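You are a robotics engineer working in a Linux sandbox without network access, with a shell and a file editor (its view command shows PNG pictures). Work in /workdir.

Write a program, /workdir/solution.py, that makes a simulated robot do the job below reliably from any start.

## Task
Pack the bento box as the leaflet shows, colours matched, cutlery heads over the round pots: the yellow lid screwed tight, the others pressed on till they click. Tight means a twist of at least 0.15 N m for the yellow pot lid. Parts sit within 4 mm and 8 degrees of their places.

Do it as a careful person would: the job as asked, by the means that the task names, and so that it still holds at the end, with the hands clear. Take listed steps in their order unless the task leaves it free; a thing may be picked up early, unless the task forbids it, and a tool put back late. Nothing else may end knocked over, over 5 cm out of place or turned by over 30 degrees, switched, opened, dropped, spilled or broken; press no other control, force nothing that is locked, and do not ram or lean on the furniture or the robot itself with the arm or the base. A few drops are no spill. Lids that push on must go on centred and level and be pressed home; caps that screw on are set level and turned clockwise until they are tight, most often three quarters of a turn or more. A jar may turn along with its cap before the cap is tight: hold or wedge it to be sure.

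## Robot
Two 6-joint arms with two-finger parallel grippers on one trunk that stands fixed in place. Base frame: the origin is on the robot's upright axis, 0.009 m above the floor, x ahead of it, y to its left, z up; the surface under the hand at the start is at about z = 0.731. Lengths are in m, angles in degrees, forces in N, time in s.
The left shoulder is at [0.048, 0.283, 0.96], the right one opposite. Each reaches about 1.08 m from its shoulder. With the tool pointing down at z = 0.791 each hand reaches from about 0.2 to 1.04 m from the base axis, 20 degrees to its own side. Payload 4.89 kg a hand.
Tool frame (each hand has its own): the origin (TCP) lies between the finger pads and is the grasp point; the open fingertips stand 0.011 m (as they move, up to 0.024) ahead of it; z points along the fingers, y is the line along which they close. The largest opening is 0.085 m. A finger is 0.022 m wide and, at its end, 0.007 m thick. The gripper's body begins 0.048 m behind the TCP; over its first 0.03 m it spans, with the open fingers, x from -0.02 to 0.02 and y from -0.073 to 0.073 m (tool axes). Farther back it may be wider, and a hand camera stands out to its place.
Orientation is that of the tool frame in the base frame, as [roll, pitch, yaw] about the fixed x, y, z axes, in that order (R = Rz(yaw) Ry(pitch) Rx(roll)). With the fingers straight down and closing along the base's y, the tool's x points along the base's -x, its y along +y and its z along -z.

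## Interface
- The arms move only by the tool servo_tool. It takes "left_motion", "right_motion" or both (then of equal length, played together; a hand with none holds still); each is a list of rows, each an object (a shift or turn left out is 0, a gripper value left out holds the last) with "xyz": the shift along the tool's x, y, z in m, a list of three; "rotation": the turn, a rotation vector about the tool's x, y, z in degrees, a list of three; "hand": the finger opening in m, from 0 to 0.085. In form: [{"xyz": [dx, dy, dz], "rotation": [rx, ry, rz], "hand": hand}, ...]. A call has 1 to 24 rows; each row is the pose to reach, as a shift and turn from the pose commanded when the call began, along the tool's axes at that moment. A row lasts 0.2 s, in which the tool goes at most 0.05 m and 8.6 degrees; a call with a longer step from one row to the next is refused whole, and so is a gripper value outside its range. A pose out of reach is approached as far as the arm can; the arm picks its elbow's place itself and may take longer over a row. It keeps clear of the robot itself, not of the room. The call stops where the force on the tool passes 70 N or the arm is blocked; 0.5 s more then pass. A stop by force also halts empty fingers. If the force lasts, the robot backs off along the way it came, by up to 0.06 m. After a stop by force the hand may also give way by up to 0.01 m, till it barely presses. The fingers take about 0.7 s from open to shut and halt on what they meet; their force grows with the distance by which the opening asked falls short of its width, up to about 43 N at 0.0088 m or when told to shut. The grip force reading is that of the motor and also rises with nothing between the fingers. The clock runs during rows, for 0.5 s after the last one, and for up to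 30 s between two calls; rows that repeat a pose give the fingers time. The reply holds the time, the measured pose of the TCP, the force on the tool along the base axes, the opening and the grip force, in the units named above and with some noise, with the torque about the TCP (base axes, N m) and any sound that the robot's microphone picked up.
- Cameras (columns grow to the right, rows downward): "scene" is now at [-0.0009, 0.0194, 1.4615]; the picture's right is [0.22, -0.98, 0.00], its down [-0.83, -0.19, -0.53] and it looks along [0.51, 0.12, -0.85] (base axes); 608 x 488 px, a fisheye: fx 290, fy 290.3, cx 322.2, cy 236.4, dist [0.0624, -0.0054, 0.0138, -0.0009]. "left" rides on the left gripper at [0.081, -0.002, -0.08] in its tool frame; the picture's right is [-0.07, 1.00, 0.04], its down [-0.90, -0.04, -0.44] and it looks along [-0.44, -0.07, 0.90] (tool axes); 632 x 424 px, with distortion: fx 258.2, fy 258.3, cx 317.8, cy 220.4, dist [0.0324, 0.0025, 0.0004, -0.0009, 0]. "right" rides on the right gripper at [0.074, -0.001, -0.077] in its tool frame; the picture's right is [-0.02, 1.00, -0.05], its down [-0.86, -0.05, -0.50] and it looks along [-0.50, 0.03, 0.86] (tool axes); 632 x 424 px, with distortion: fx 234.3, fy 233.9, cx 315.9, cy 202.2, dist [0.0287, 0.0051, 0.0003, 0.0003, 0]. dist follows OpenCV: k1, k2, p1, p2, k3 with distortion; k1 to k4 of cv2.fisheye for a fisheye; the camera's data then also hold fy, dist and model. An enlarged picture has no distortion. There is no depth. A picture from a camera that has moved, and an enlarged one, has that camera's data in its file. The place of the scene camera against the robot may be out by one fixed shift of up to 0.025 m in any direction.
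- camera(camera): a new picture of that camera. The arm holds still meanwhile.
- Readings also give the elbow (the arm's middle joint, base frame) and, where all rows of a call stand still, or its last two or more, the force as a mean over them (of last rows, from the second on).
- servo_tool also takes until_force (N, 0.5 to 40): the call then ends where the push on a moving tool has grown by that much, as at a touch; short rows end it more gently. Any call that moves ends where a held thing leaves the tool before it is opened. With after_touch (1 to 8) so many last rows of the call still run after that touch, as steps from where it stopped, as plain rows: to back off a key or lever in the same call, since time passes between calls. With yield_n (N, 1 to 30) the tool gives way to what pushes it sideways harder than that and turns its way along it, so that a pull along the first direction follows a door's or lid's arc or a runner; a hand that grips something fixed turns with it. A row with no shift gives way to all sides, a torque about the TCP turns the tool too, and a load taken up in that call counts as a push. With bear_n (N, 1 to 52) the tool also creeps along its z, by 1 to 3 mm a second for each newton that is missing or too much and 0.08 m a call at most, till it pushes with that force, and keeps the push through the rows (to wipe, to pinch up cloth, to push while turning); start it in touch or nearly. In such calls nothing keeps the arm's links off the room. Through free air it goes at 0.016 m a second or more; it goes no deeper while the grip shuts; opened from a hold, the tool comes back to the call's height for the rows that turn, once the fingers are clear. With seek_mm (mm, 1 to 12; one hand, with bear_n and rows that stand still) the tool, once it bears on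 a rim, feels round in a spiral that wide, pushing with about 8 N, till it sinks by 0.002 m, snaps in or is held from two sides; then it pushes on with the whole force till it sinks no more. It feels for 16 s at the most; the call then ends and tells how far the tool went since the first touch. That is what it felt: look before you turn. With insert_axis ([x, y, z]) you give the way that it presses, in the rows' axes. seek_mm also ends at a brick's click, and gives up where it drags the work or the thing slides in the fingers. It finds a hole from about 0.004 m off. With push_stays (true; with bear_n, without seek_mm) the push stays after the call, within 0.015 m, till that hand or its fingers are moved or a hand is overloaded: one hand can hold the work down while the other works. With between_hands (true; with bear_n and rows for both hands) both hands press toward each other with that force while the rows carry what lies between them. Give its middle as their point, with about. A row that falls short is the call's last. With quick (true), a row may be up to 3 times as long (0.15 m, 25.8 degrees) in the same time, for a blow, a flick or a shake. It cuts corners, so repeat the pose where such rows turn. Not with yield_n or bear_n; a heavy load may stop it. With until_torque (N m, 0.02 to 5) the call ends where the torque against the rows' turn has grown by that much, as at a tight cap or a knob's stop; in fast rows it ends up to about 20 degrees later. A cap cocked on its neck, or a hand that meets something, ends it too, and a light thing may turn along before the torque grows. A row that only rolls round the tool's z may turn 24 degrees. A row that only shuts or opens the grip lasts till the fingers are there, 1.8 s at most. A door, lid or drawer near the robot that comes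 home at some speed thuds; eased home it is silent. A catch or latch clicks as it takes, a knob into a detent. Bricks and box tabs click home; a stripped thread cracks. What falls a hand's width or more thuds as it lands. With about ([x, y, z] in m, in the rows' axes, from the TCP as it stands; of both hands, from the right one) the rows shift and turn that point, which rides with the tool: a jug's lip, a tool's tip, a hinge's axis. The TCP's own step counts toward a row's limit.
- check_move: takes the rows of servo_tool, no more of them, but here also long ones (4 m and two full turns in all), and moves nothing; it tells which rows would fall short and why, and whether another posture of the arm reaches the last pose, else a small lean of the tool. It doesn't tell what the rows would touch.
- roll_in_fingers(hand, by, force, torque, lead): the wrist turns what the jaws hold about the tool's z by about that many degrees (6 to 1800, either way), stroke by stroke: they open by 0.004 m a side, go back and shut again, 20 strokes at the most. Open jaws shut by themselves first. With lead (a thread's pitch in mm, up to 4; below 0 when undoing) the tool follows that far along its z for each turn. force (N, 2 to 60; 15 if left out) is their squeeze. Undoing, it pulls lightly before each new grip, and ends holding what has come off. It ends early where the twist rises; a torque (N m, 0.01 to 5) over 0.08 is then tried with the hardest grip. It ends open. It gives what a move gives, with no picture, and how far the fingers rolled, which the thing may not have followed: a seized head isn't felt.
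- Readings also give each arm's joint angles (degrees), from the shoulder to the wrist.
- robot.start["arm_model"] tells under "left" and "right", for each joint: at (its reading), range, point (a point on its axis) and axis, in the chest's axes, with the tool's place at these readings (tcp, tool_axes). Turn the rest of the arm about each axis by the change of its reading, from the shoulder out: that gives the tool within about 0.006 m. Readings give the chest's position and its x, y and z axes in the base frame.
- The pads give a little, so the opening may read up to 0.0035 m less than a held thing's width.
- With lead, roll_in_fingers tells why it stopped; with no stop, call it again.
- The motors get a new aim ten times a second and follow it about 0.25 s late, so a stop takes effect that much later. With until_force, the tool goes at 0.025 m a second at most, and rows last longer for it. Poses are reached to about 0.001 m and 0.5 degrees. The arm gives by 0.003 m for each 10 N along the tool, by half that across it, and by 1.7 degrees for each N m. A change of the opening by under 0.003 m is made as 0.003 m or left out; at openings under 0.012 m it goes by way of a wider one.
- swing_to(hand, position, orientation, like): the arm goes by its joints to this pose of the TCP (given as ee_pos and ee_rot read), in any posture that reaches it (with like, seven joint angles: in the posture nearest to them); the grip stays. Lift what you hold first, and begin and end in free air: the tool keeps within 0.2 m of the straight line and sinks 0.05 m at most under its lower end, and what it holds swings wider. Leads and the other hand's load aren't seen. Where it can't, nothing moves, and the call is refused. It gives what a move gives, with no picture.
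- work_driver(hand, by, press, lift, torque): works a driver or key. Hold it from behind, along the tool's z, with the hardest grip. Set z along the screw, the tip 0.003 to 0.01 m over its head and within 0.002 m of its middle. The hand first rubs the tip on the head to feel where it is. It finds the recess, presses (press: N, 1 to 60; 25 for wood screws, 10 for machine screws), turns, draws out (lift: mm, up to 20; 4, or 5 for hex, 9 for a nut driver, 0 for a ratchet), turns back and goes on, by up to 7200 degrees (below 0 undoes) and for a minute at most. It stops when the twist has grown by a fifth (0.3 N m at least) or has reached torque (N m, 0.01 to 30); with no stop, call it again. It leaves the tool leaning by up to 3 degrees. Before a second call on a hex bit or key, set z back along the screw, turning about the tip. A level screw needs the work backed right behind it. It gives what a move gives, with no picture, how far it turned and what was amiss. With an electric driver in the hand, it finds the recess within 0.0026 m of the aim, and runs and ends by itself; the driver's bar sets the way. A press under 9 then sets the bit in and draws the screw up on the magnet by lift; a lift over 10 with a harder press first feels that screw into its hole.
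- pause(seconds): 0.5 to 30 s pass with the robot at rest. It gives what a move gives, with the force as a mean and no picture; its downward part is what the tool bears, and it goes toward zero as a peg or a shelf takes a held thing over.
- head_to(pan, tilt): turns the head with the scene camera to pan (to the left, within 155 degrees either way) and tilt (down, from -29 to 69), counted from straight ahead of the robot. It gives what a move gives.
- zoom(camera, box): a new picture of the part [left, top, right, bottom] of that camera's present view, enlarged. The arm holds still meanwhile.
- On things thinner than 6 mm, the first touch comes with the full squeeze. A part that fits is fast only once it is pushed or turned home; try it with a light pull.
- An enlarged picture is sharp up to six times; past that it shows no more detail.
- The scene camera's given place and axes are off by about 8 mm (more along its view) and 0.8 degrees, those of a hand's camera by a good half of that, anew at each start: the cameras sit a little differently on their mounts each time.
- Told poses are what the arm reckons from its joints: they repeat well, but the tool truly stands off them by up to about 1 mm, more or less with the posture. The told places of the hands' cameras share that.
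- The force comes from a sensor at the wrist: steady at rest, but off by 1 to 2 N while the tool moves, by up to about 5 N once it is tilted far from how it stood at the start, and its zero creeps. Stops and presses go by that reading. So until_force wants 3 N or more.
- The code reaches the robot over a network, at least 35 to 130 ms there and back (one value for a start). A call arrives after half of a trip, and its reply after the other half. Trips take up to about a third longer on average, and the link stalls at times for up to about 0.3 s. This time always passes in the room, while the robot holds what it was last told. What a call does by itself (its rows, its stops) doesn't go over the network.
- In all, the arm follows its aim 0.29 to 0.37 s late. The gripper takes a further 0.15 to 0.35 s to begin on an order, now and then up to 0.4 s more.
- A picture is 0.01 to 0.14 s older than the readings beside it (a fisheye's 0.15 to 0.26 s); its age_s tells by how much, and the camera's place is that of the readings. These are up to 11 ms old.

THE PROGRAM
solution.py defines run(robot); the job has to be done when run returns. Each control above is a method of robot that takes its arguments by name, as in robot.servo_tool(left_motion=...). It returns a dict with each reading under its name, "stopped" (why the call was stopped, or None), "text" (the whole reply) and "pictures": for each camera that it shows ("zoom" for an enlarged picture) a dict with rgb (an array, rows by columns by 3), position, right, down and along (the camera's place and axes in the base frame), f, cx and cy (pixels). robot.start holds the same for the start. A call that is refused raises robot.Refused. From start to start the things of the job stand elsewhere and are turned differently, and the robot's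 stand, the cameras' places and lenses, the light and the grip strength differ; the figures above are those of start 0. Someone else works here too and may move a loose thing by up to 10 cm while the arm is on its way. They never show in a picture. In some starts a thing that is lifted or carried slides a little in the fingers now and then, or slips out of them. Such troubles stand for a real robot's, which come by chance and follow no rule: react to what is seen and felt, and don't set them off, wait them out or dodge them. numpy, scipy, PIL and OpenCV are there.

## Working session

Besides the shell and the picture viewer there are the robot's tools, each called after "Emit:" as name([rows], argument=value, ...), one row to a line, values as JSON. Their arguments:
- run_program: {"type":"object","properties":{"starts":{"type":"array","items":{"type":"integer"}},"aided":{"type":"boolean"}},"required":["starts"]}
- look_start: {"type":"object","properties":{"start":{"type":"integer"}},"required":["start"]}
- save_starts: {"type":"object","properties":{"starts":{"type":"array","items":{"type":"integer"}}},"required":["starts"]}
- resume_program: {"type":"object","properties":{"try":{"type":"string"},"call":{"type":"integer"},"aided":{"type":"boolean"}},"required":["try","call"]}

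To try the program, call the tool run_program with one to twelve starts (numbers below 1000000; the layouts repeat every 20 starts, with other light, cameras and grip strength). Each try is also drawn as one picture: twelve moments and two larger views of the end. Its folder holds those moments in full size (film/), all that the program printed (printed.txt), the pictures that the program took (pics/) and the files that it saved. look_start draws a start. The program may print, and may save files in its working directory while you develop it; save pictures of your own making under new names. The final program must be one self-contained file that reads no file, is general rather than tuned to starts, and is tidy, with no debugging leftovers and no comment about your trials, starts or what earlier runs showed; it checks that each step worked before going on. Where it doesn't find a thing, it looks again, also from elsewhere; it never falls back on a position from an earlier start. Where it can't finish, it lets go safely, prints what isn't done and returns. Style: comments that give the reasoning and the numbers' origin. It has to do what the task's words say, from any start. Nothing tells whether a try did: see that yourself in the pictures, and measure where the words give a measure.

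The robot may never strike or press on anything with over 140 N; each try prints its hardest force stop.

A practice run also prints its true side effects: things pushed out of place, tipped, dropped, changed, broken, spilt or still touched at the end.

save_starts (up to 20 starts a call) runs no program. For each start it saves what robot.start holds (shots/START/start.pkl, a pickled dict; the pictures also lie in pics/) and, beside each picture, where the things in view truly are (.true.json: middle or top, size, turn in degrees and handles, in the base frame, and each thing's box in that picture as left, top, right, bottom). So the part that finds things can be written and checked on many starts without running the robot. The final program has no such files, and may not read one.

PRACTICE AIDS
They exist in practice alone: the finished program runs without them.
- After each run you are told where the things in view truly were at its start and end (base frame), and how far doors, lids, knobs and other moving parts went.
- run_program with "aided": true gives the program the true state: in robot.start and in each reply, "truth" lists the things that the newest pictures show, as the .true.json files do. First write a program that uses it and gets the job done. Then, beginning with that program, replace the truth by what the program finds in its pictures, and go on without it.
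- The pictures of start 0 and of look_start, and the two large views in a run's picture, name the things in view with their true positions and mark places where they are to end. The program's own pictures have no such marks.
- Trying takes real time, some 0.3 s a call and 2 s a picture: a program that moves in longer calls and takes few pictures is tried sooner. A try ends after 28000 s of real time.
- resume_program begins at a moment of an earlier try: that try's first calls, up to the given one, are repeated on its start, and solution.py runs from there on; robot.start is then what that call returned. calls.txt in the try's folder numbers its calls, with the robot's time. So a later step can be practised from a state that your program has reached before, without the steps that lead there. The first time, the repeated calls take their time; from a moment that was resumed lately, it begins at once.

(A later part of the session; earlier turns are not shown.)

View /tmp/m.png

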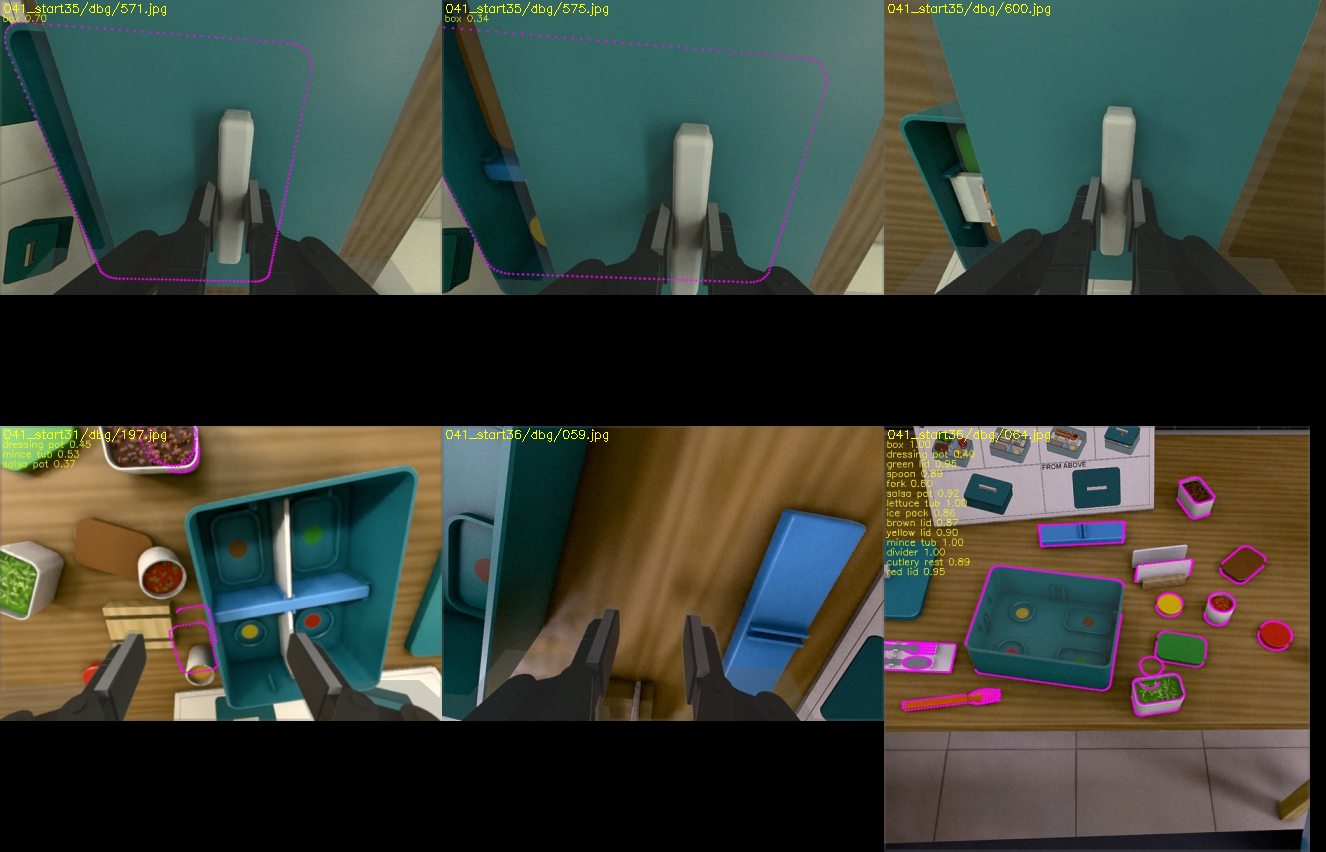

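```bash
cd /workdir; wc -l src/*; cat src/a_shapes.py
```

```text
  347 src/a_shapes.py
  276 src/b_vision.py
  195 src/c_hands.py
  279 src/d_scene.py
  594 src/e_job.py
   15 src/f_run.py
 1706 total
"""Pack the bento box in the leaflet's order.

All parts share one scale factor, so each is described once, in nominal millimetres.  The hand
cameras are calibrated on the box, which also gives that factor and the table's height.  A part
is found by its colours, and its outline is then fitted to the picture's edges.  The fits leave
about 0.7 mm of play, so the held part and its place are both measured again, by the same camera,
just before it goes in.  Every step is checked by depth, sound or picture.
"""
import re
from itertools import product

import cv2
import numpy as np
from scipy.ndimage import gaussian_filter1d, label, minimum_filter, uniform_filter
from scipy.optimize import least_squares
from scipy.spatial.transform import Rotation

MM = 0.001
UP = np.array([0.0, 0.0, 1.0])


class Setback(Exception):
    """A step did not work out; it may be tried again."""


# ------------------------------------------------------------------------------------ poses

def pose_of(position=(0, 0, 0), yaw=0.0):
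    """A level frame as a 4 x 4 matrix."""
    return twist(position, (0, 0, np.radians(yaw)))


def twist(shift, turn):
    pose = np.eye(4)
    pose[:3, :3] = cv2.Rodrigues(np.array(turn, float))[0]
    pose[:3, 3] = shift
    return pose


def raised(pose, height):
    return pose_of((0, 0, height)) @ pose


def apply(pose, points):
    return np.asarray(points) @ pose[:3, :3].T + pose[:3, 3]


def unit(vectors):
    return vectors / (np.linalg.norm(vectors, axis=-1, keepdims=True) + 1e-12)


def wrap(angle, period=360.0):
    return (angle + period / 2) % period - period / 2


def yaw_of(pose):
    """Heading of a frame, taken from its y axis so that it also serves a downward tool."""
    return np.degrees(np.arctan2(-pose[0, 1], pose[1, 1]))


def tilt_of(pose):
    return np.degrees(np.arccos(np.clip(pose[2, 2], -1, 1)))


def turn_between(a, b):
    """Rotation vector from frame a to frame b, in a's axes and degrees."""
    return Rotation.from_matrix(a[:3, :3].T @ b[:3, :3]).as_rotvec(degrees=True)


def apart(a, b):
    """Level distance between two frames."""
    return np.linalg.norm(a[:2, 3] - b[:2, 3])


inverse = np.linalg.inv


# ---------------------------------------------------------------------------------- colours

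def contrast(a, b):
    """Ratio of two channels; the offset keeps the grain of dark pixels down."""
    return (a - b) / (a + b + 0.06)


def tealness(r, g, b):
    return (g - r - abs(g - b)) / (g + r + 0.06)


def capped(value, knee):
    """Flatten a cue above the knee, so that a sheen on the part does not pass for its outline."""
    return np.minimum(value, knee + 0.1 * (value - knee))


def whiteness(r, g, b):
    low, high = np.minimum(np.minimum(r, g), b), np.maximum(np.maximum(r, g), b)
    return low / (high + 0.06) + 0.3 * np.log(low + 0.06)


def own_tint(r, g, b):
    """The tint in which a part differs from what is round it, as brown may from wood in any way.
    The first axis runs along the outline, the second across it."""
    tint = np.array([4.5 * contrast(r, g), 1.5 * contrast(g, b)])
    step = np.median(tint[:, :, :1] - tint[:, :, -1:], axis=1, keepdims=True)
    return (tint * step).sum(0) / (np.linalg.norm(step, axis=0) + 0.045)


# An outline is where its cue falls, going outward.  Only the fall counts, so a camera's colour
# cast does not matter, and as the cues are ratios, shadows hardly do.
CUES = {
    'teal': lambda r, g, b: capped(tealness(r, g, b), 0.15),
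    'dot': lambda r, g, b: -tealness(r, g, b),
    'blue': lambda r, g, b: capped(2 * contrast(b, g), 0.3),
    'green': lambda r, g, b: capped(contrast(g, np.maximum(r, b)), 0.25),
    'red': lambda r, g, b: capped(contrast(r, g), 0.45),
    'yellow': lambda r, g, b: contrast(np.minimum(r, g), b) + 0.2 * np.log(r + 0.06),
    'tint': own_tint,
    'white': whiteness,
    'light': lambda r, g, b: np.log(r + g + b + 0.2),
    'print': lambda r, g, b: -np.log(r + g + b + 0.2),
}

# Windows that tell parts of like shape apart, wide enough for exposures from half to one and a
# half times the usual: range of hue (degrees), range of saturation, lowest value.
COLOURS = {
    'teal': (152, 202, 0.22, 1, 0.05),
    'blue': (190, 234, 0.18, 1, 0.2),
    'green': (88, 142, 0.3, 1, 0.12),
    'red': (-16, 22, 0.45, 1, 0.18),
    'yellow': (35, 68, 0.45, 1, 0.3),
    'orange': (10, 54, 0.5, 1, 0.3),
    'brown': (10, 50, 0.38, 1, 0.1),
    'white': (0, 360, 0, 0.36, 0.28),
    'lettuce': (62, 125, 0.25, 1, 0.12),
    'mince': (-5, 52, 0.15, 1, 0.04),
    'salsa': (-18, 42, 0.35, 1, 0.15),
    'dressing': (20, 62, 0.25, 1, 0.25),
}


def has_colour(hsv, name):
    h_low, h_high, s_low, s_high, v_low = COLOURS[name]
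    h, s, v = hsv[..., 0], hsv[..., 1], hsv[..., 2]
    return ((h - h_low) % 360 <= h_high - h_low) & (s >= s_low) & (s <= s_high) & (v >= v_low)


# ----------------------------------------------------------------------------------- shapes
# Nominal millimetres, measured in calibrated pictures of the parts.  A part's origin is the
# middle of its underside, x runs along its length and z up.

def rounded(a, b, radius, centre=(0, 0), spacing=4.0):
    """Points and outward normals round a rectangle of half sizes a, b with rounded corners."""
    points, normals = [], []
    corners = np.array([(1, 1), (-1, 1), (-1, -1), (1, -1)]) * (a - radius, b - radius)
    for k, corner in enumerate(corners):
        for t in fractions(radius * np.pi / 2, min(spacing, 3.0)):
            normals.append((np.cos((k + t) * np.pi / 2), np.sin((k + t) * np.pi / 2)))
            points.append(corner + radius * np.array(normals[-1]))
        side = corners[(k + 1) % 4] - corner
        for t in fractions(np.linalg.norm(side), spacing):
            normals.append((np.cos((k + 1) * np.pi / 2), np.sin((k + 1) * np.pi / 2)))
            points.append(corner + t * side + radius * np.array(normals[-1]))
    return np.array(points) + centre, np.array(normals)


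def fractions(length, spacing):
    """Even sample places along a stretch; short ones get six so that a part's ends count."""
    count = max(6, round(length / spacing)) if length > 3.5 else int(length > 1.5)
    return (np.arange(count) + 0.5) / max(count, 1)


def oval(a, b, centre, span=180):
    angles = np.radians(np.linspace(-span, span, 33)[1:])
    circle = np.c_[np.cos(angles), np.sin(angles)]
    return circle * (a, b) + centre, unit(circle * (b, a))


def polyline(corners, centre=(0, 0)):
    """Points and outward normals along corners that run anticlockwise."""
    corners = np.array(corners, float) + centre
    pairs = [(p + t * (q - p), unit(q - p)[::-1] * (1, -1))
             for p, q in zip(corners, corners[1:]) for t in fractions(np.linalg.norm(q - p), 5.0)]
    return tuple(np.array(column) for column in zip(*pairs))


def hollow(outline):
    return outline[0], -outline[1]


def edge_rows(cue, points, face_a, face_b, out, fillet):
    """Edge samples: place, normals of the two faces that meet there, way out, fillet, cue."""
    count = len(points)
    vectors = [np.broadcast_to(v, (count, 3)) for v in (points, face_a, face_b, out)]
    return np.c_[np.hstack(vectors), np.full(count, fillet), np.full(count, list(CUES).index(cue))]


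def rim(cue, outline, z, facing=1, fillet=0.0):
    """The edge between an upright wall and a top (facing 1) or an underside (-1)."""
    points, normals = (np.c_[v, np.zeros(len(v))] for v in outline)
    out = normals + facing * UP
    return edge_rows(cue, points + z * UP - fillet * out, normals, facing * UP, out, fillet)


def slab(cue, outline, bottom, top, fillet=0.0):
    return np.vstack([rim(cue, outline, top, 1, fillet), rim(cue, outline, bottom, -1, fillet)])


def marking(cue, outline, z):
    """A flat outline: a knife edge, which is seen from anywhere above."""
    points, normals = (np.c_[v, np.zeros(len(v))] for v in outline)
    return edge_rows(cue, points + z * UP, 0.01 * normals + UP, 0.01 * normals - UP, normals, 0)


def uprights(cue, a, b, bottom, top, fillet):
    """The four upright edges of a block."""
    heights = np.outer(bottom + (top - bottom) * fractions(top - bottom, 4.0), UP)
    return np.vstack([edge_rows(cue, heights + (i * (a - fillet), j * (b - fillet), 0),
                                (i, 0, 0), (0, j, 0), (i, j, 0), fillet)
                      for i in (-1, 1) for j in (-1, 1)])


def patch(colour, xs, ys, z):
    """Places that have to show a colour."""
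    return colour, np.array([(x, y, z) for x in xs for y in ys], float)


class Shape:
    """half: half length and half width; symmetry: the turn that changes nothing (0: any)."""

    def __init__(self, half, corner, height, symmetry, edges, patches):
        self.half, self.height, self.symmetry = np.array(half, float), height, symmetry
        self.corner, self.patches = corner, patches
        self.footprint = np.vstack([rounded(*half, corner)[0], np.array(
            [(1, 1), (-1, 1), (-1, -1), (1, -1)]) * (self.half - 0.3 * corner)])
        self.hull = np.vstack([np.c_[self.footprint, np.full(len(self.footprint), z)]
                               for z in (0, height)])
        self.rows = rows = np.vstack(edges)
        self.points, self.face_a, self.face_b, self.out = np.split(rows[:, :12], 4, axis=1)
        self.fillet, self.cue = rows[:, 12], rows[:, 13].astype(int)
        self.along = unit(np.cross(self.face_a, self.face_b))
        self.side = np.c_[self.out[:, :2], -self.out[:, :2]].argmax(1)

    def without_foot(self):
        """The shape as it shows in the box, where seats and guides hide its lower edge."""
        return Shape(self.half, self.corner, self.height, self.symmetry,
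                     [self.rows[self.out[:, 2] >= 0]], self.patches)

    def outline(self, eye, every=slice(None)):
        """Edge places, their outward directions, and which of them are contours from the eye."""
        view = unit(np.asarray(eye)[..., None, :] - self.points[every])
        a, b = (view * self.face_a[every]).sum(-1), (view * self.face_b[every]).sum(-1)
        across = np.cross(self.along[every], view)
        end_on = (across ** 2).sum(-1) < 0.2 ** 2
        across = unit(across * (across * self.out[every]).sum(-1, keepdims=True))
        return self.points[every] + self.fillet[every, None] * across, across, (a * b < 0) & ~end_on


BOX_HALF, BOX_HEIGHT, FLOOR = (113.5, 86.5), 70.5, 4.0
SEATS = {'green': (-59, 43), 'brown': (-59, -43), 'red': (59, 43), 'yellow': (59, -43)}
LANES = {'fork': 14, 'spoon': -14}      # across the rest, with the heads toward +x
REST_TOP = 8.0
TINES = [(25, -6), (38, -11), (48, -11), (75, -10.3), (75, -8.3), (48, -7.2), (48, -5.0),
         (75, -4.1), (75, -2.1), (48, -1.1)]
FORK_HEAD = TINES + [(x, -y) for x, y in TINES[::-1]]


def box_shape(with_dots):
    edges = [slab('teal', rounded(*BOX_HALF, 14.5), 0, BOX_HEIGHT)]
    if with_dots:
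        edges += [marking('dot', oval(11, 11, seat), FLOOR + 0.3) for seat in SEATS.values()]
    return Shape(BOX_HALF, 14.5, BOX_HEIGHT, 360 if with_dots else 180, edges,
                 [patch('teal', (-105, 105), (-78, -40, 40, 78), BOX_HEIGHT - 3)])


def container_shape(food, a, b, corner):
    """A white cup with walls 2 mm thick that narrows by 1.5 mm a side toward its foot."""
    edges = [rim('white', rounded(a, b, corner), 38),
             rim('white', hollow(rounded(a - 2, b - 2, corner - 2)), 38),
             rim('white', rounded(a - 1.5, b - 1.5, corner - 1.5), 0, -1)]
    return Shape((a, b), corner, 38, 0 if a == b else 180, edges,
                 [patch(food, np.linspace(-a / 2, a / 2, 5), (-b / 3, 0, b / 3), 34)])


def lid_shape(colour, cue, a, b, corner):
    return Shape((a, b), corner, 11, 0 if a == b else 180,
                 [rim(cue, rounded(a, b, corner), 11, 1, 0.5),
                  rim(cue, rounded(a, b, corner), 0, -1)],
                 [patch(colour, np.linspace(-a, a, 5) * 0.6, (-0.6 * b, 0, 0.6 * b), 11)])


def cutlery_shape(head, head_z):
    return Shape((75, 12.5), 2, 9, 360,
                 [slab('tint', polyline([(23, 6), (-74.7, 6), (-74.7, -6), (23, -6)]), 0, 9, 2),
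                  marking('tint', head, head_z)],
                 [patch('orange', range(-65, 20, 12), (0,), 7),
                  patch('orange', (40, 45), (-6, 0, 6), head_z)])


def ice_pack_shape(edges):
    return Shape((81.5, 7.1), 2.5, 44, 180, edges, [patch('blue', range(-70, 71, 20), (0,), 42)])


def rib_tops():
    """The ice pack has a pair of ribs on each side: the dividers' inner slots."""
    return [marking('light', (np.array([(x + 1.2 * out, side * y) for y in range(8, 12)]),
                              np.tile((out, 0), (4, 1))), 42.4)
            for x, out, side in product((-4.4, 4.4), (-1, 1), (-1, 1))]


def divider_shape():
    sides = [polyline([(47, 2), (-47, 2)]), polyline([(-47, -2), (47, -2)])]
    ends = np.array([(i * 50.5, y) for i in (-1, 1) for y in np.linspace(-0.8, 0.8, 8)])
    return Shape((50.5, 2), 0.5, 44, 180,
                 [rim('white', side, 44, 1, 0.5) for side in sides]
                 + [slab('white', (ends, np.sign(ends) * (1, 0)), 0, 44, 4),
                    uprights('white', 50.5, 2, 4, 40, 0.5)],
                 [patch('white', range(-40, 41, 20), (0,), z) for z in (42, 34)])


EMPTY_BOX, BOX, RIBS = box_shape(True), box_shape(False), ice_pack_shape(rib_tops())
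SHAPES = {
    'ice pack': ice_pack_shape([slab('blue', rounded(81.5, 7.1, 2.5), 0, 44, 2.5),
                                uprights('blue', 81.5, 7.1, 3, 41, 2.5)]),
    'divider': divider_shape(),
    'lettuce tub': container_shape('lettuce', 37.6, 23.9, 12),
    'mince tub': container_shape('mince', 37.6, 23.9, 12),
    'salsa pot': container_shape('salsa', 22.7, 22.7, 22.7),
    'dressing pot': container_shape('dressing', 18.8, 18.8, 18.8),
    'green lid': lid_shape('green', 'green', 41.5, 27.5, 15.6),
    'brown lid': lid_shape('brown', 'tint', 41.5, 27.5, 15.6),
    'red lid': lid_shape('red', 'red', 26.5, 26.5, 26.5),
    'yellow lid': lid_shape('yellow', 'yellow', 22.5, 22.5, 22.5),
    'cutlery rest': Shape((108, 27), 1.5, 14, 360,
                          [slab('white', rounded(108, 27, 1.5), 0, REST_TOP, 2.3),
                           marking('print', oval(24, 12.5, (51, LANES['spoon'])), REST_TOP),
                           marking('print', polyline(FORK_HEAD, (0, LANES['fork'])), REST_TOP)]
                          + [marking('print', polyline(side, (0, y)), REST_TOP)
                             for y in LANES.values()
                             for side in ([(0, 6), (-55, 6)], [(-55, -6), (0, -6)])],
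                          [patch('white', (-98, -88, 88, 98), (-17, 0, 17), REST_TOP)]),
    'spoon': cutlery_shape(oval(24, 12.5, (51, 0), 145), 6.7),
    'fork': cutlery_shape(polyline(FORK_HEAD), 2.5),
    'box lid': Shape((117.5, 90.5), 18.3, 11, 180,
                     [slab('teal', rounded(117.4, 90.4, 18.4), 0, 10),
                      rim('white', rounded(50, 8, 2), 34.3, 1, 2.5)],
                     [patch('teal', (-95, -70, 70, 95), (-70, 0, 70), 10),
                      patch('white', range(-40, 41, 20), (0,), 34)]),
}
```

```bash
cd /workdir; cat src/b_vision.py
```

```text
# ---------------------------------------------------------------------------------- pictures

def tip_reach(opening):
    """How far the fingertips stand ahead of the TCP: they swing on links 57.5 mm long, from
    11 mm when open to 24 mm when shut."""
    return np.sqrt(0.0575 ** 2 - (opening / 2 - 0.0055) ** 2) - 0.033


def gripper_blocks(opening):
    """The gripper as blocks (x, y and z ranges in the tool frame): pads, their backs, the
    knuckles 38 mm above the tips, the links, the palm and the camera."""
    inner, tip = opening / 2, tip_reach(opening)
    finger = [((-0.011, 0.011), (inner, inner + 0.007), (tip - 0.038, tip)),
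              ((-0.008, 0.008), (inner, inner + 0.014), (tip - 0.038, tip - 0.006)),
              ((-0.015, 0.015), (inner + 0.001, inner + 0.036), (tip - 0.06, tip - 0.038)),
              ((-0.02, 0.02), (min(inner, 0.01), min(inner + 0.048, 0.073)), (-0.08, tip - 0.06)),
              ((-0.02, 0.02), (0.01, 0.073), (-0.08, tip - 0.075))]
    mirrored = [(x, (-y[1], -y[0]), z) for x, y, z in finger]
    return finger + mirrored + [((-0.02, 0.02), (-0.04, 0.04), (-0.08, -0.048)),
                                ((-0.06, 0.105), (-0.04, 0.04), (-0.12, -0.072))]


def sample(image, pixels):
    flat = np.ascontiguousarray(pixels, np.float32).reshape(-1, pixels.shape[-2], 2)
    parts = [cv2.remap(image, flat[k:k + 30000], None, cv2.INTER_LINEAR)
             for k in range(0, len(flat), 30000)]      # remap takes under 2 ** 15 rows
    return np.concatenate(parts).reshape(pixels.shape[:-1] + image.shape[2:])


class Picture:
    """An enlarged, and so undistorted, picture.  camera.error corrects the told camera pose."""

    def __init__(self, data, camera):
        self.rgb = data['rgb'].astype(np.float32) / 255
        # A bright camera clips the ice pack's blue; it is restored from the other two channels.
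        r, g, b = np.moveaxis(self.rgb, -1, 0)
        b[:] = np.where(b > 0.94, np.maximum(b, g + 0.7 * (g - r)), b)
        self.smooth = cv2.GaussianBlur(self.rgb, (0, 0), 1.0)
        self.f, self.centre = data['f'], np.array([data['cx'], data['cy']])
        self.told, self.camera = told_pose(data), camera
        self.clear = np.zeros(self.rgb.shape[:2], np.uint8)
        self.clear[3:-3, 3:-3] = 1

    @property
    def pose(self):
        return self.told @ self.camera.error

    def pixels(self, points):
        """Where points given in the camera's frame are seen."""
        return self.f * points[..., :2] / np.maximum(points[..., 2:], 0.004) + self.centre

    def project(self, points):
        return self.pixels(apply(inverse(self.pose), points))

    def shows(self, pixels):
        return sample(self.clear, pixels) > 0

    def hide(self, points):
        """Leave out of all fits what lies behind the hull of these points."""
        hull = cv2.convexHull(np.clip(self.project(points), -20000, 20000).astype(np.int32))
        cv2.fillConvexPoly(self.clear, hull, 0)

    def coloured(self, pixels, colour):
        rgb = sample(self.smooth, pixels)
        hsv = cv2.cvtColor(rgb.reshape(-1, 1, 3), cv2.COLOR_RGB2HSV).reshape(rgb.shape)
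        return has_colour(hsv, colour)


def told_pose(data):
    pose = pose_of(data['position'])
    pose[:3, :3] = Rotation.from_matrix(
        np.c_[data['right'], data['down'], data['along']]).as_matrix()
    return pose


def cue_values(rgb, cues):
    """Each edge sample's own cue; the samples run along the first axis."""
    values = np.zeros(rgb.shape[:-1], np.float32)
    for index, cue in enumerate(CUES.values()):
        if (cues == index).any():
            values[cues == index] = cue(*np.moveaxis(rgb[cues == index], -1, 0))
    return values


# ------------------------------------------------------------------------------- edge fitting

def find_edges(picture, pixels, normals, cues, reach):
    """Along each normal, the offset in pixels of the edge where the cue falls, or NaN."""
    steps = np.arange(-np.ceil(reach) - 3, np.ceil(reach) + 3.1, 0.5)
    line = pixels[:, None] + steps[:, None] * normals[:, None]
    aside = (normals[:, ::-1] * (1.2, -1.2))[:, None]
    profile = sum(sample(picture.rgb, line + k * aside) for k in (-1, 0, 1)) / 3
    profile = gaussian_filter1d(profile, 1.0, axis=1)
    value, clear = cue_values(profile, cues), picture.shows(line)
    fall = ((value[:, :-6] - value[:, 6:]) * (clear[:, :-6] & clear[:, 6:]))[:, 3:-3]
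    best = (np.sqrt(np.maximum(fall, 0)) * (1 - 0.4 * abs(steps[6:-6]) / reach)).argmax(1)
    rows = np.arange(len(pixels))
    # The cue is not linear in the colours, so the edge's exact place is the middle of the
    # colour change itself.
    change = np.diff(profile[rows[:, None], best[:, None] + np.arange(1, 12)], axis=1)
    weight = np.maximum((change * change.sum(1, keepdims=True)).sum(2), 0) ** 2 + 1e-20
    offset = steps[best + 6] + (weight * np.arange(-2.25, 2.5, 0.5)).sum(1) / weight.sum(1)
    return np.where(fall[rows, best] > 0.05, offset, np.nan)


class Matches:
    """A shape's contour points paired with the edges found near them in one picture."""

    def __init__(self, shape, picture, to_camera, reach):
        points, across, contour = shape.outline(inverse(to_camera)[:3, 3])
        pixels = picture.pixels(apply(to_camera, points))
        seen = contour & picture.shows(pixels)
        self.picture, self.expected = picture, shape.side[seen]
        points, pixels = points[seen], pixels[seen]
        along = picture.pixels(apply(to_camera, points + shape.along[seen])) - pixels
        outward = picture.pixels(apply(to_camera, points + across[seen])) - pixels
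        normals = unit(along[:, ::-1] * (1, -1))
        per_mm = (normals * outward).sum(1)
        normals, per_mm = normals * np.sign(per_mm)[:, None], abs(per_mm)
        offset = np.zeros(0)
        if seen.any():
            offset = find_edges(picture, pixels, normals, shape.cue[seen],
                                max(2.0, reach * np.median(per_mm)))
        found = np.isfinite(offset)
        self.sides, self.points = self.expected[found], points[found]
        self.normals, self.per_mm = normals[found], per_mm[found]
        self.edges = pixels[found] + offset[found, None] * self.normals

    def misses(self, to_camera):
        """Distances to the edges in mm (a pixel counts as 0.6 mm at the most)."""
        pixels = self.picture.pixels(apply(to_camera, self.points))
        return ((pixels - self.edges) * self.normals).sum(1) / np.maximum(self.per_mm, 1.7)


def fit_edges(shape, pictures, to_camera, spread, reach):
    """Fit the numbers x in to_camera(x, picture), each known beforehand to within its spread.

    The search narrows from reach (mm) down to 1 mm.  Returns x and the support: the share of the
    contour in view that then lies on an edge, with a short end worth as much as a long side.
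    """
    # The last unknown is a swelling of the whole outline, as blur and bloom cause it.
    spread = np.append(spread, 0.15)
    x = np.zeros(len(spread))

    def misses(x):
        *numbers, swelling = x * spread
        return swelling + np.concatenate([m.misses(to_camera(np.array(numbers), m.picture))
                                          for m in matches])

    for width in [reach] + [w for w in (8.0, 5.0, 3.0, 1.8) if w < reach] + [1.0, 1.0]:
        matches = [Matches(shape, p, to_camera((x * spread)[:-1], p), width) for p in pictures]
        for _ in range(5):
            miss = misses(x)
            if len(miss) < 8:
                return (x * spread)[:-1], 0.0
            slope = np.array([misses(x + 1e-3 * e) - miss for e in np.eye(len(x))]).T / 1e-3
            weight = 1 / (1 + (miss / (0.35 * width)) ** 2) ** 2
            # Neighbouring edge points err alike: a picture counts as 40 points good to 0.15 mm.
            weight *= min(1, 40 * len(pictures) / len(miss)) / (0.15 * width) ** 2
            x -= np.linalg.solve((slope.T * weight) @ slope + np.eye(len(x)),
                                 (slope.T * weight) @ miss + x)
    hits = np.concatenate([m.sides for m in matches])[abs(misses(x)) < 0.45]
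    expected = np.bincount(np.concatenate([m.expected for m in matches]))
    worth = np.minimum(expected, max(8, expected.sum() / 7))
    return (x * spread)[:-1], (worth[hits] / expected[hits]).sum() / worth.sum()


def sized(pose, scale):
    """The map from a shape's nominal millimetres to metres."""
    return pose @ np.diag([scale * MM] * 3 + [1])


def fit_pose(shape, scale, pictures, pose, shift, turn, reach=5.0, pivot=None):
    """Refine a pose that is known to within shift (mm) and turn (degrees) in a pivot's axes."""
    pivot = pose if pivot is None else pivot
    from_pivot = inverse(pivot) @ pose
    views = {picture: inverse(picture.pose) @ pivot for picture in pictures}
    model = sized(from_pivot, scale)
    x, support = fit_edges(shape, pictures, lambda x, p: views[p] @ twist(x[:3], x[3:]) @ model,
                           np.r_[np.multiply(shift, MM), np.radians(turn)], reach)
    return pivot @ twist(x[:3], x[3:]) @ from_pivot, support


def fit_standing(shape, scale, pictures, pose, reach=5.0, rise=0.3):
    """Refine the pose of a thing that stands level at a known height."""
    return fit_pose(shape, scale, pictures, pose, (8, 8, rise),
                    (0, 0, 8 if shape.symmetry else 0), reach)


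def colour_match(shape, scale, picture, pose):
    """The share of the shape's worst patch that shows its colour."""
    shares = []
    for colour, points in shape.patches:
        pixels = picture.project(apply(sized(pose, scale), points))
        seen = picture.shows(pixels)
        shares.append((picture.coloured(pixels, colour) & seen).sum()
                      / max(seen.sum(), 0.5 * len(points)))
    return min(shares)


def contour_match(shape, scale, picture, poses, gap, samples):
    """For each pose, how clearly the cue falls from gap mm inside the contour to gap outside."""
    every = np.linspace(0, len(shape.points) - 1, samples).astype(int)
    to_camera = inverse(picture.pose) @ sized(poses, scale)
    points, across, contour = shape.outline(inverse(to_camera)[:, :3, 3], every)
    pixels = np.array([picture.pixels((points + shift * across) @ to_camera[:, :3, :3].swapaxes(1, 2)
                                      + to_camera[:, None, :3, 3])
                       for shift in (-min(gap, 0.6 * shape.half[1]), gap)])
    seen = contour & picture.shows(pixels).all(0)
    values = cue_values(np.moveaxis(sample(picture.smooth, pixels), 2, 0), shape.cue[every])
    fall = np.clip((values[:, 0] - values[:, 1]).T / 0.25, 0, 1) * seen
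    return fall.sum(1) / np.maximum(seen.sum(1), 0.7 * contour.sum(1) + 1)


def coloured_poses(shape, scale, picture, region, z, step):
    """Those of a grid of standing poses at which most of each patch shows its colour."""
    pad = int(np.linalg.norm(shape.half) * scale / step) + 1
    grid = np.meshgrid(*(np.arange(low - pad * step * MM, high + pad * step * MM, step * MM)
                         for low, high in region), indexing='ij')
    places = np.dstack([*grid, np.full(grid[0].shape, z)])
    maps = []
    for colour, points in shape.patches:
        pixels = picture.project(places + points[0, 2] * scale * MM * UP)
        seen, coloured = picture.shows(pixels), picture.coloured(pixels, colour)
        if colour in ('white', 'orange'):       # the table may share these tints, but is darker
            light = sample(picture.smooth, pixels).max(2)
            across = 2 * int((shape.half[1] + shape.height) / step) + 5
            coloured &= light > 1.2 * minimum_filter(light, across)
        maps.append(np.array([coloured & seen, seen], np.uint8))
    places = places[pad:-pad, pad:-pad]
    rows, columns = places.shape[:2]
    turns = max(1, round(np.radians(shape.symmetry) * shape.half[0] / (1.3 * step)))
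    poses = []
    for turn in (pose_of(yaw=k * shape.symmetry / turns) for k in range(turns)):
        chosen = np.ones((rows, columns), bool)
        for (_, points), marks in zip(shape.patches, maps):
            cells = np.rint(apply(turn, points)[:, :2] * scale / step).astype(int) + pad
            hits, views = sum(marks[:, i:i + rows, j:j + columns] for i, j in cells)
            chosen &= (hits > 0.7 * views) & (views > 0.45 * len(cells))
        poses.append(np.tile(turn, (chosen.sum(), 1, 1)))
        poses[-1][:, :3, 3] = places[chosen]
    return np.concatenate(poses)


def search(shape, scale, picture, region, z, step=4.0, rise=0.3, count=4):
    """Where a shape stands at height z within region (x and y ranges), as (quality, pose), best
    first.  A grid of poses is thinned by colour, then by contour, and the best are fitted."""
    step = min(step, 1.2 * shape.half[1])       # or a divider would fall between the grid's lines
    poses = coloured_poses(shape, scale, picture, region, z, step)
    if not len(poses):
        return []
    for samples in (18, 70):
        scores = np.concatenate([
            contour_match(shape, scale, picture, poses[k:k + 2000], 0.7 * step, samples)
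            for k in range(0, len(poses), 2000)])
        best = np.argsort(-scores)[:2000]
        poses, scores = poses[best], scores[best]
    found = []

    def fit(guess, reach):
        pose, support = fit_standing(shape, scale, [picture], guess, reach, rise)
        found.append((support * colour_match(shape, scale, picture, pose), pose))
        found.sort(key=lambda entry: -entry[0])

    while len(found) < count and scores.max() > 0.15:
        guess = poses[scores.argmax()]
        near = np.linalg.norm(poses[:, :2, 3] - guess[:2, 3], axis=1) < 4 * step * MM
        if shape.symmetry == 360:
            near &= poses[:, :2, 0] @ guess[:2, 0] > 0
        scores[near] = 0
        fit(guess, 1.3 * step)
    for (_, best), along in product(found[:1], (-2.5, 2.5)):    # its ends may be on wrong edges
        fit(best @ pose_of((along * MM, 0, 0)), 1.8)
    return found
```

```bash
cd /workdir; cat src/c_hands.py
```

```text
# --------------------------------------------------------------------------- cameras and hands

DOWNWARD = np.diag([-1.0, 1.0, -1.0, 1.0])     # the tool at yaw 0: its camera on the robot's side
WRIST_RANGE = 168.0     # the last joint turns 175 degrees either way
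REACH = 0.9             # from the shoulder's axis, with the tool pointing down
CREEP = 2 * MM          # per row: at 10 mm/s a touch stops the arm before the force builds up
LANDING = np.array([0.8 * MM] * 3 + [0.45] * 3)    # it moves in steps of 1 mm and 0.5 degrees
TOUCH = 4.0             # N; the reading is off by up to 2 N while the tool moves


def tool_pose(position, yaw):
    return pose_of(position, yaw) @ DOWNWARD


class Camera:
    def __init__(self, robot, name):
        self.robot, self.name = robot, name
        self.lens = robot.start['pictures'][name]
        self.error = np.eye(4)

    def enlarge(self, told, points):
        """A picture of the part of the view that holds the points; with None, of all of it."""
        lens = self.lens
        size = np.array(lens['rgb'].shape[1::-1])
        low, high = np.zeros(2), size
        if points is not None:
            rays = apply(inverse(told @ self.error), points)
            rays = np.clip(rays / np.maximum(rays[:, 2:], 0.01), (-2, -2, 1), (2, 2, 1))
            matrix = np.array([[lens['f'], 0, lens['cx']],
                               [0, lens.get('fy', lens['f']), lens['cy']], [0, 0, 1]], float)
            model = cv2.fisheye if lens.get('model') == 'fisheye' else cv2
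            pixels = model.projectPoints(rays[None], np.zeros(3), np.zeros(3), matrix,
                                         np.array(lens.get('dist', [0] * 4), float))[0]
            low = np.clip(pixels.reshape(-1, 2).min(0), 0, size - 60)
            high = np.clip(pixels.reshape(-1, 2).max(0), low + 60, size)
        reply = self.robot.zoom(camera=self.name, box=[int(v) for v in (*low, *high)])
        return Picture(reply['pictures']['zoom'], self)


class Hand:
    """One arm.  pose is the measured pose of its tool, aim the commanded one."""

    def __init__(self, robot, side):
        self.robot, self.side, self.sign = robot, side, 1 if side == 'left' else -1
        self.camera = Camera(robot, side)
        self.shoulder = np.array(robot.start['arm_model'][side]['point'][0][:2])
        self.clicks, self.holding, self.aim = 0, None, np.eye(4)
        self.read(robot.start)
        self.aim = self.pose
        self.mount = inverse(self.pose) @ told_pose(self.camera.lens)

    def read(self, reply):
        self.pose = pose_of(reply[f'{self.side}_ee_pos'])
        self.pose[:3, :3] = Rotation.from_euler('xyz', reply[f'{self.side}_ee_rot'],
                                                degrees=True).as_matrix()
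        self.force = np.array(reply[f'{self.side}_wrist_force'])
        self.torque = np.array(reply[f'{self.side}_wrist_torque'])
        self.opening = reply[f'{self.side}_gripper_width']
        self.joints = np.array(reply[f'{self.side}_joint angles'])
        self.stopped = reply['stopped']
        self.clicks += bool(re.search('heard:.*(click|snap)', reply['text']))
        # The arm lands anywhere within LANDING of its aim.  Chasing that would double the error,
        # so only a larger miss is taken in full as a change of the aim.
        miss = np.r_[apply(inverse(self.aim), self.position), turn_between(self.aim, self.pose)]
        miss *= np.where(abs(miss) > LANDING, 1, 0.2)
        self.aim = self.aim @ twist(miss[:3], np.radians(miss[3:]))

    @property
    def position(self):
        return self.pose[:3, 3]

    @property
    def flipped(self):
        """Whether the hand hangs 0.1 m behind its wrist, and not ahead of it."""
        return self.joints[5] < 0

    def heading(self, position):
        """The yaw at which the wrist joint is in its middle; the hand hangs 0.134 m inward of
        the arm's plane."""
        x, y = position[:2] - self.shoulder
        inward = self.sign * np.arcsin(min(1, 0.134 / np.hypot(x, y)))
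        return np.degrees(np.arctan2(y, x) + inward) + 180 * self.flipped

    def wrist(self, pose):
        return wrap(yaw_of(pose) - self.heading(pose[:3, 3]))

    def distance(self, pose):
        return np.linalg.norm(pose[:2, 3] - self.shoulder)

    def is_near(self, pose):
        """At the table's level the arm gets within 0.28 m of its shoulder's axis only flipped."""
        return self.distance(pose) < 0.29

    def flip(self, height):
        """Swing the wrist over, which also turns the hand by half a turn."""
        position = np.r_[self.shoulder + (0.3, 0), height]
        yaw = self.heading(position)
        self.travel(tool_pose(position, yaw), height)
        like = self.joints - np.sign(self.joints[5]) * np.array((0, 0, 0, 0, 180, 180, 0))
        self.aim = tool_pose(position, yaw + 180)
        self.read(self.robot.swing_to(hand=self.side, position=position.tolist(),
                                      orientation=[180, 0, float(wrap(yaw))], like=like.tolist()))

    def send(self, rows, **options):
        self.read(self.robot.servo_tool(**{f'{self.side}_motion': rows}, **options))
        if self.holding and 'left the tool' in (self.stopped or ''):
            raise Setback(f'the {self.holding} slipped in the fingers')

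    def follow(self, poses, opening=None, **options):
        """Play poses as rows.  Returns whether the arm got through without a stop."""
        for first in range(0, len(poses), 24):
            rows = [{'xyz': apply(inverse(self.aim), pose[:3, 3]).tolist(),
                     'rotation': turn_between(self.aim, pose).tolist()}
                    for pose in poses[first:first + 24]]
            self.aim = goal = poses[first + len(rows) - 1]
            if opening is not None:
                rows[0]['hand'] = float(np.clip(opening, 0, 0.085))
            self.send(rows, **options)
            if self.stopped:
                return False
            if np.linalg.norm(self.position - goal[:3, 3]) > 0.01:
                raise Setback(f'the {self.side} hand does not reach that far')
        return True

    def line(self, start, end, step):
        """Poses from start to end, turning the way that the wrist joint allows."""
        yaws = [self.heading(pose[:3, 3]) + self.wrist(pose) for pose in (start, end)]
        leans = [turn_between(tool_pose((0, 0, 0), yaw), pose)
                 for yaw, pose in zip(yaws, (start, end))]
        turn = abs(yaws[1] - yaws[0]) + np.linalg.norm(leans[1] - leans[0])
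        shift = end[:3, 3] - start[:3, 3]
        # 7 degrees a row keep the 24 rows of a call under half a turn.
        count = int(np.ceil(max(1, np.linalg.norm(shift) / step, turn / 7)))
        return [tool_pose(start[:3, 3] + t * shift, yaws[0] + t * (yaws[1] - yaws[0]))
                @ twist((0, 0, 0), np.radians(leans[0] + t * (leans[1] - leans[0])))
                for t in np.arange(1, count + 1) / count]

    def move(self, *waypoints, step=0.035, opening=None):
        """Through free air; the last pose is repeated so that the arm is at rest afterwards."""
        poses = [pose for start, end in zip((self.aim, *waypoints), waypoints)
                 for pose in self.line(start, end, step)]
        while not self.follow(poses + poses[-1:], opening):
            # A thing that both fingertips merely leant on also counts as held, and as lost.
            if 'left the tool' not in self.stopped:
                raise Setback(f'the {self.side} hand was stopped on its way')
            poses = poses[np.argmin([np.linalg.norm(pose - self.aim) for pose in poses]):]

    def feel(self, goal, force=TOUCH, step=CREEP):
        """Creep toward the goal.  Returns whether something was met."""
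        return not self.follow(self.line(self.aim, goal, step), until_force=force)

    def rise(self, by, step=0.015):
        self.move(raised(self.aim, by), step=step)

    def travel(self, goal, height, opening=None):
        """Up to the height, across, and down to the goal."""
        over = [raised(pose, max(0, height - pose[2, 3])) for pose in (self.aim, goal)]
        self.move(*over, goal, opening=opening)

    def fingers(self, opening):
        self.send([{'hand': float(np.clip(opening, 0, 0.085))}] * 2)

    def bear(self, force, rows=8, **options):
        self.send([{'xyz': [0, 0, 0]}] * rows, bear_n=force, **options)

    def screw(self, angle, force, torque):
        """Turn clockwise while bearing down.  Returns whether the twist grew by the torque."""
        self.bear(force, 4)
        self.send([{'rotation': [0, 0, turn]} for turn in range(6, angle + 1, 6)],
                  bear_n=force, until_torque=torque)
        return 'torque' in (self.stopped or '')

    def relax(self):
        """Take the load off the arm, which gives by 0.3 mm a newton along the tool and by half
        that across it."""
        load = self.pose[:3, :3].T @ self.force
        if np.linalg.norm(load) > 3:
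            self.send([{'xyz': (load * (0.15, 0.15, 0.3) * MM * t).tolist()} for t in (0.5, 1, 1)])

    def lift_off(self):
        self.relax()
        self.rise(0.015)

    def look(self, points=None, margin=0.3 * MM, cover=None):
        """A picture with the fingers masked, and cover, the hull of what they hold.  margin allows
        for the camera's unknown place."""
        picture = self.camera.enlarge(self.pose @ self.mount, points)
        for block in gripper_blocks(self.opening)[:-1]:
            x, y, z = np.add(block, (-margin, margin))
            picture.hide(apply(self.pose, [(i, j, k) for i in x for j in y for k in z]))
        if cover is not None:
            picture.hide(apply(self.pose, cover))
        return picture
```

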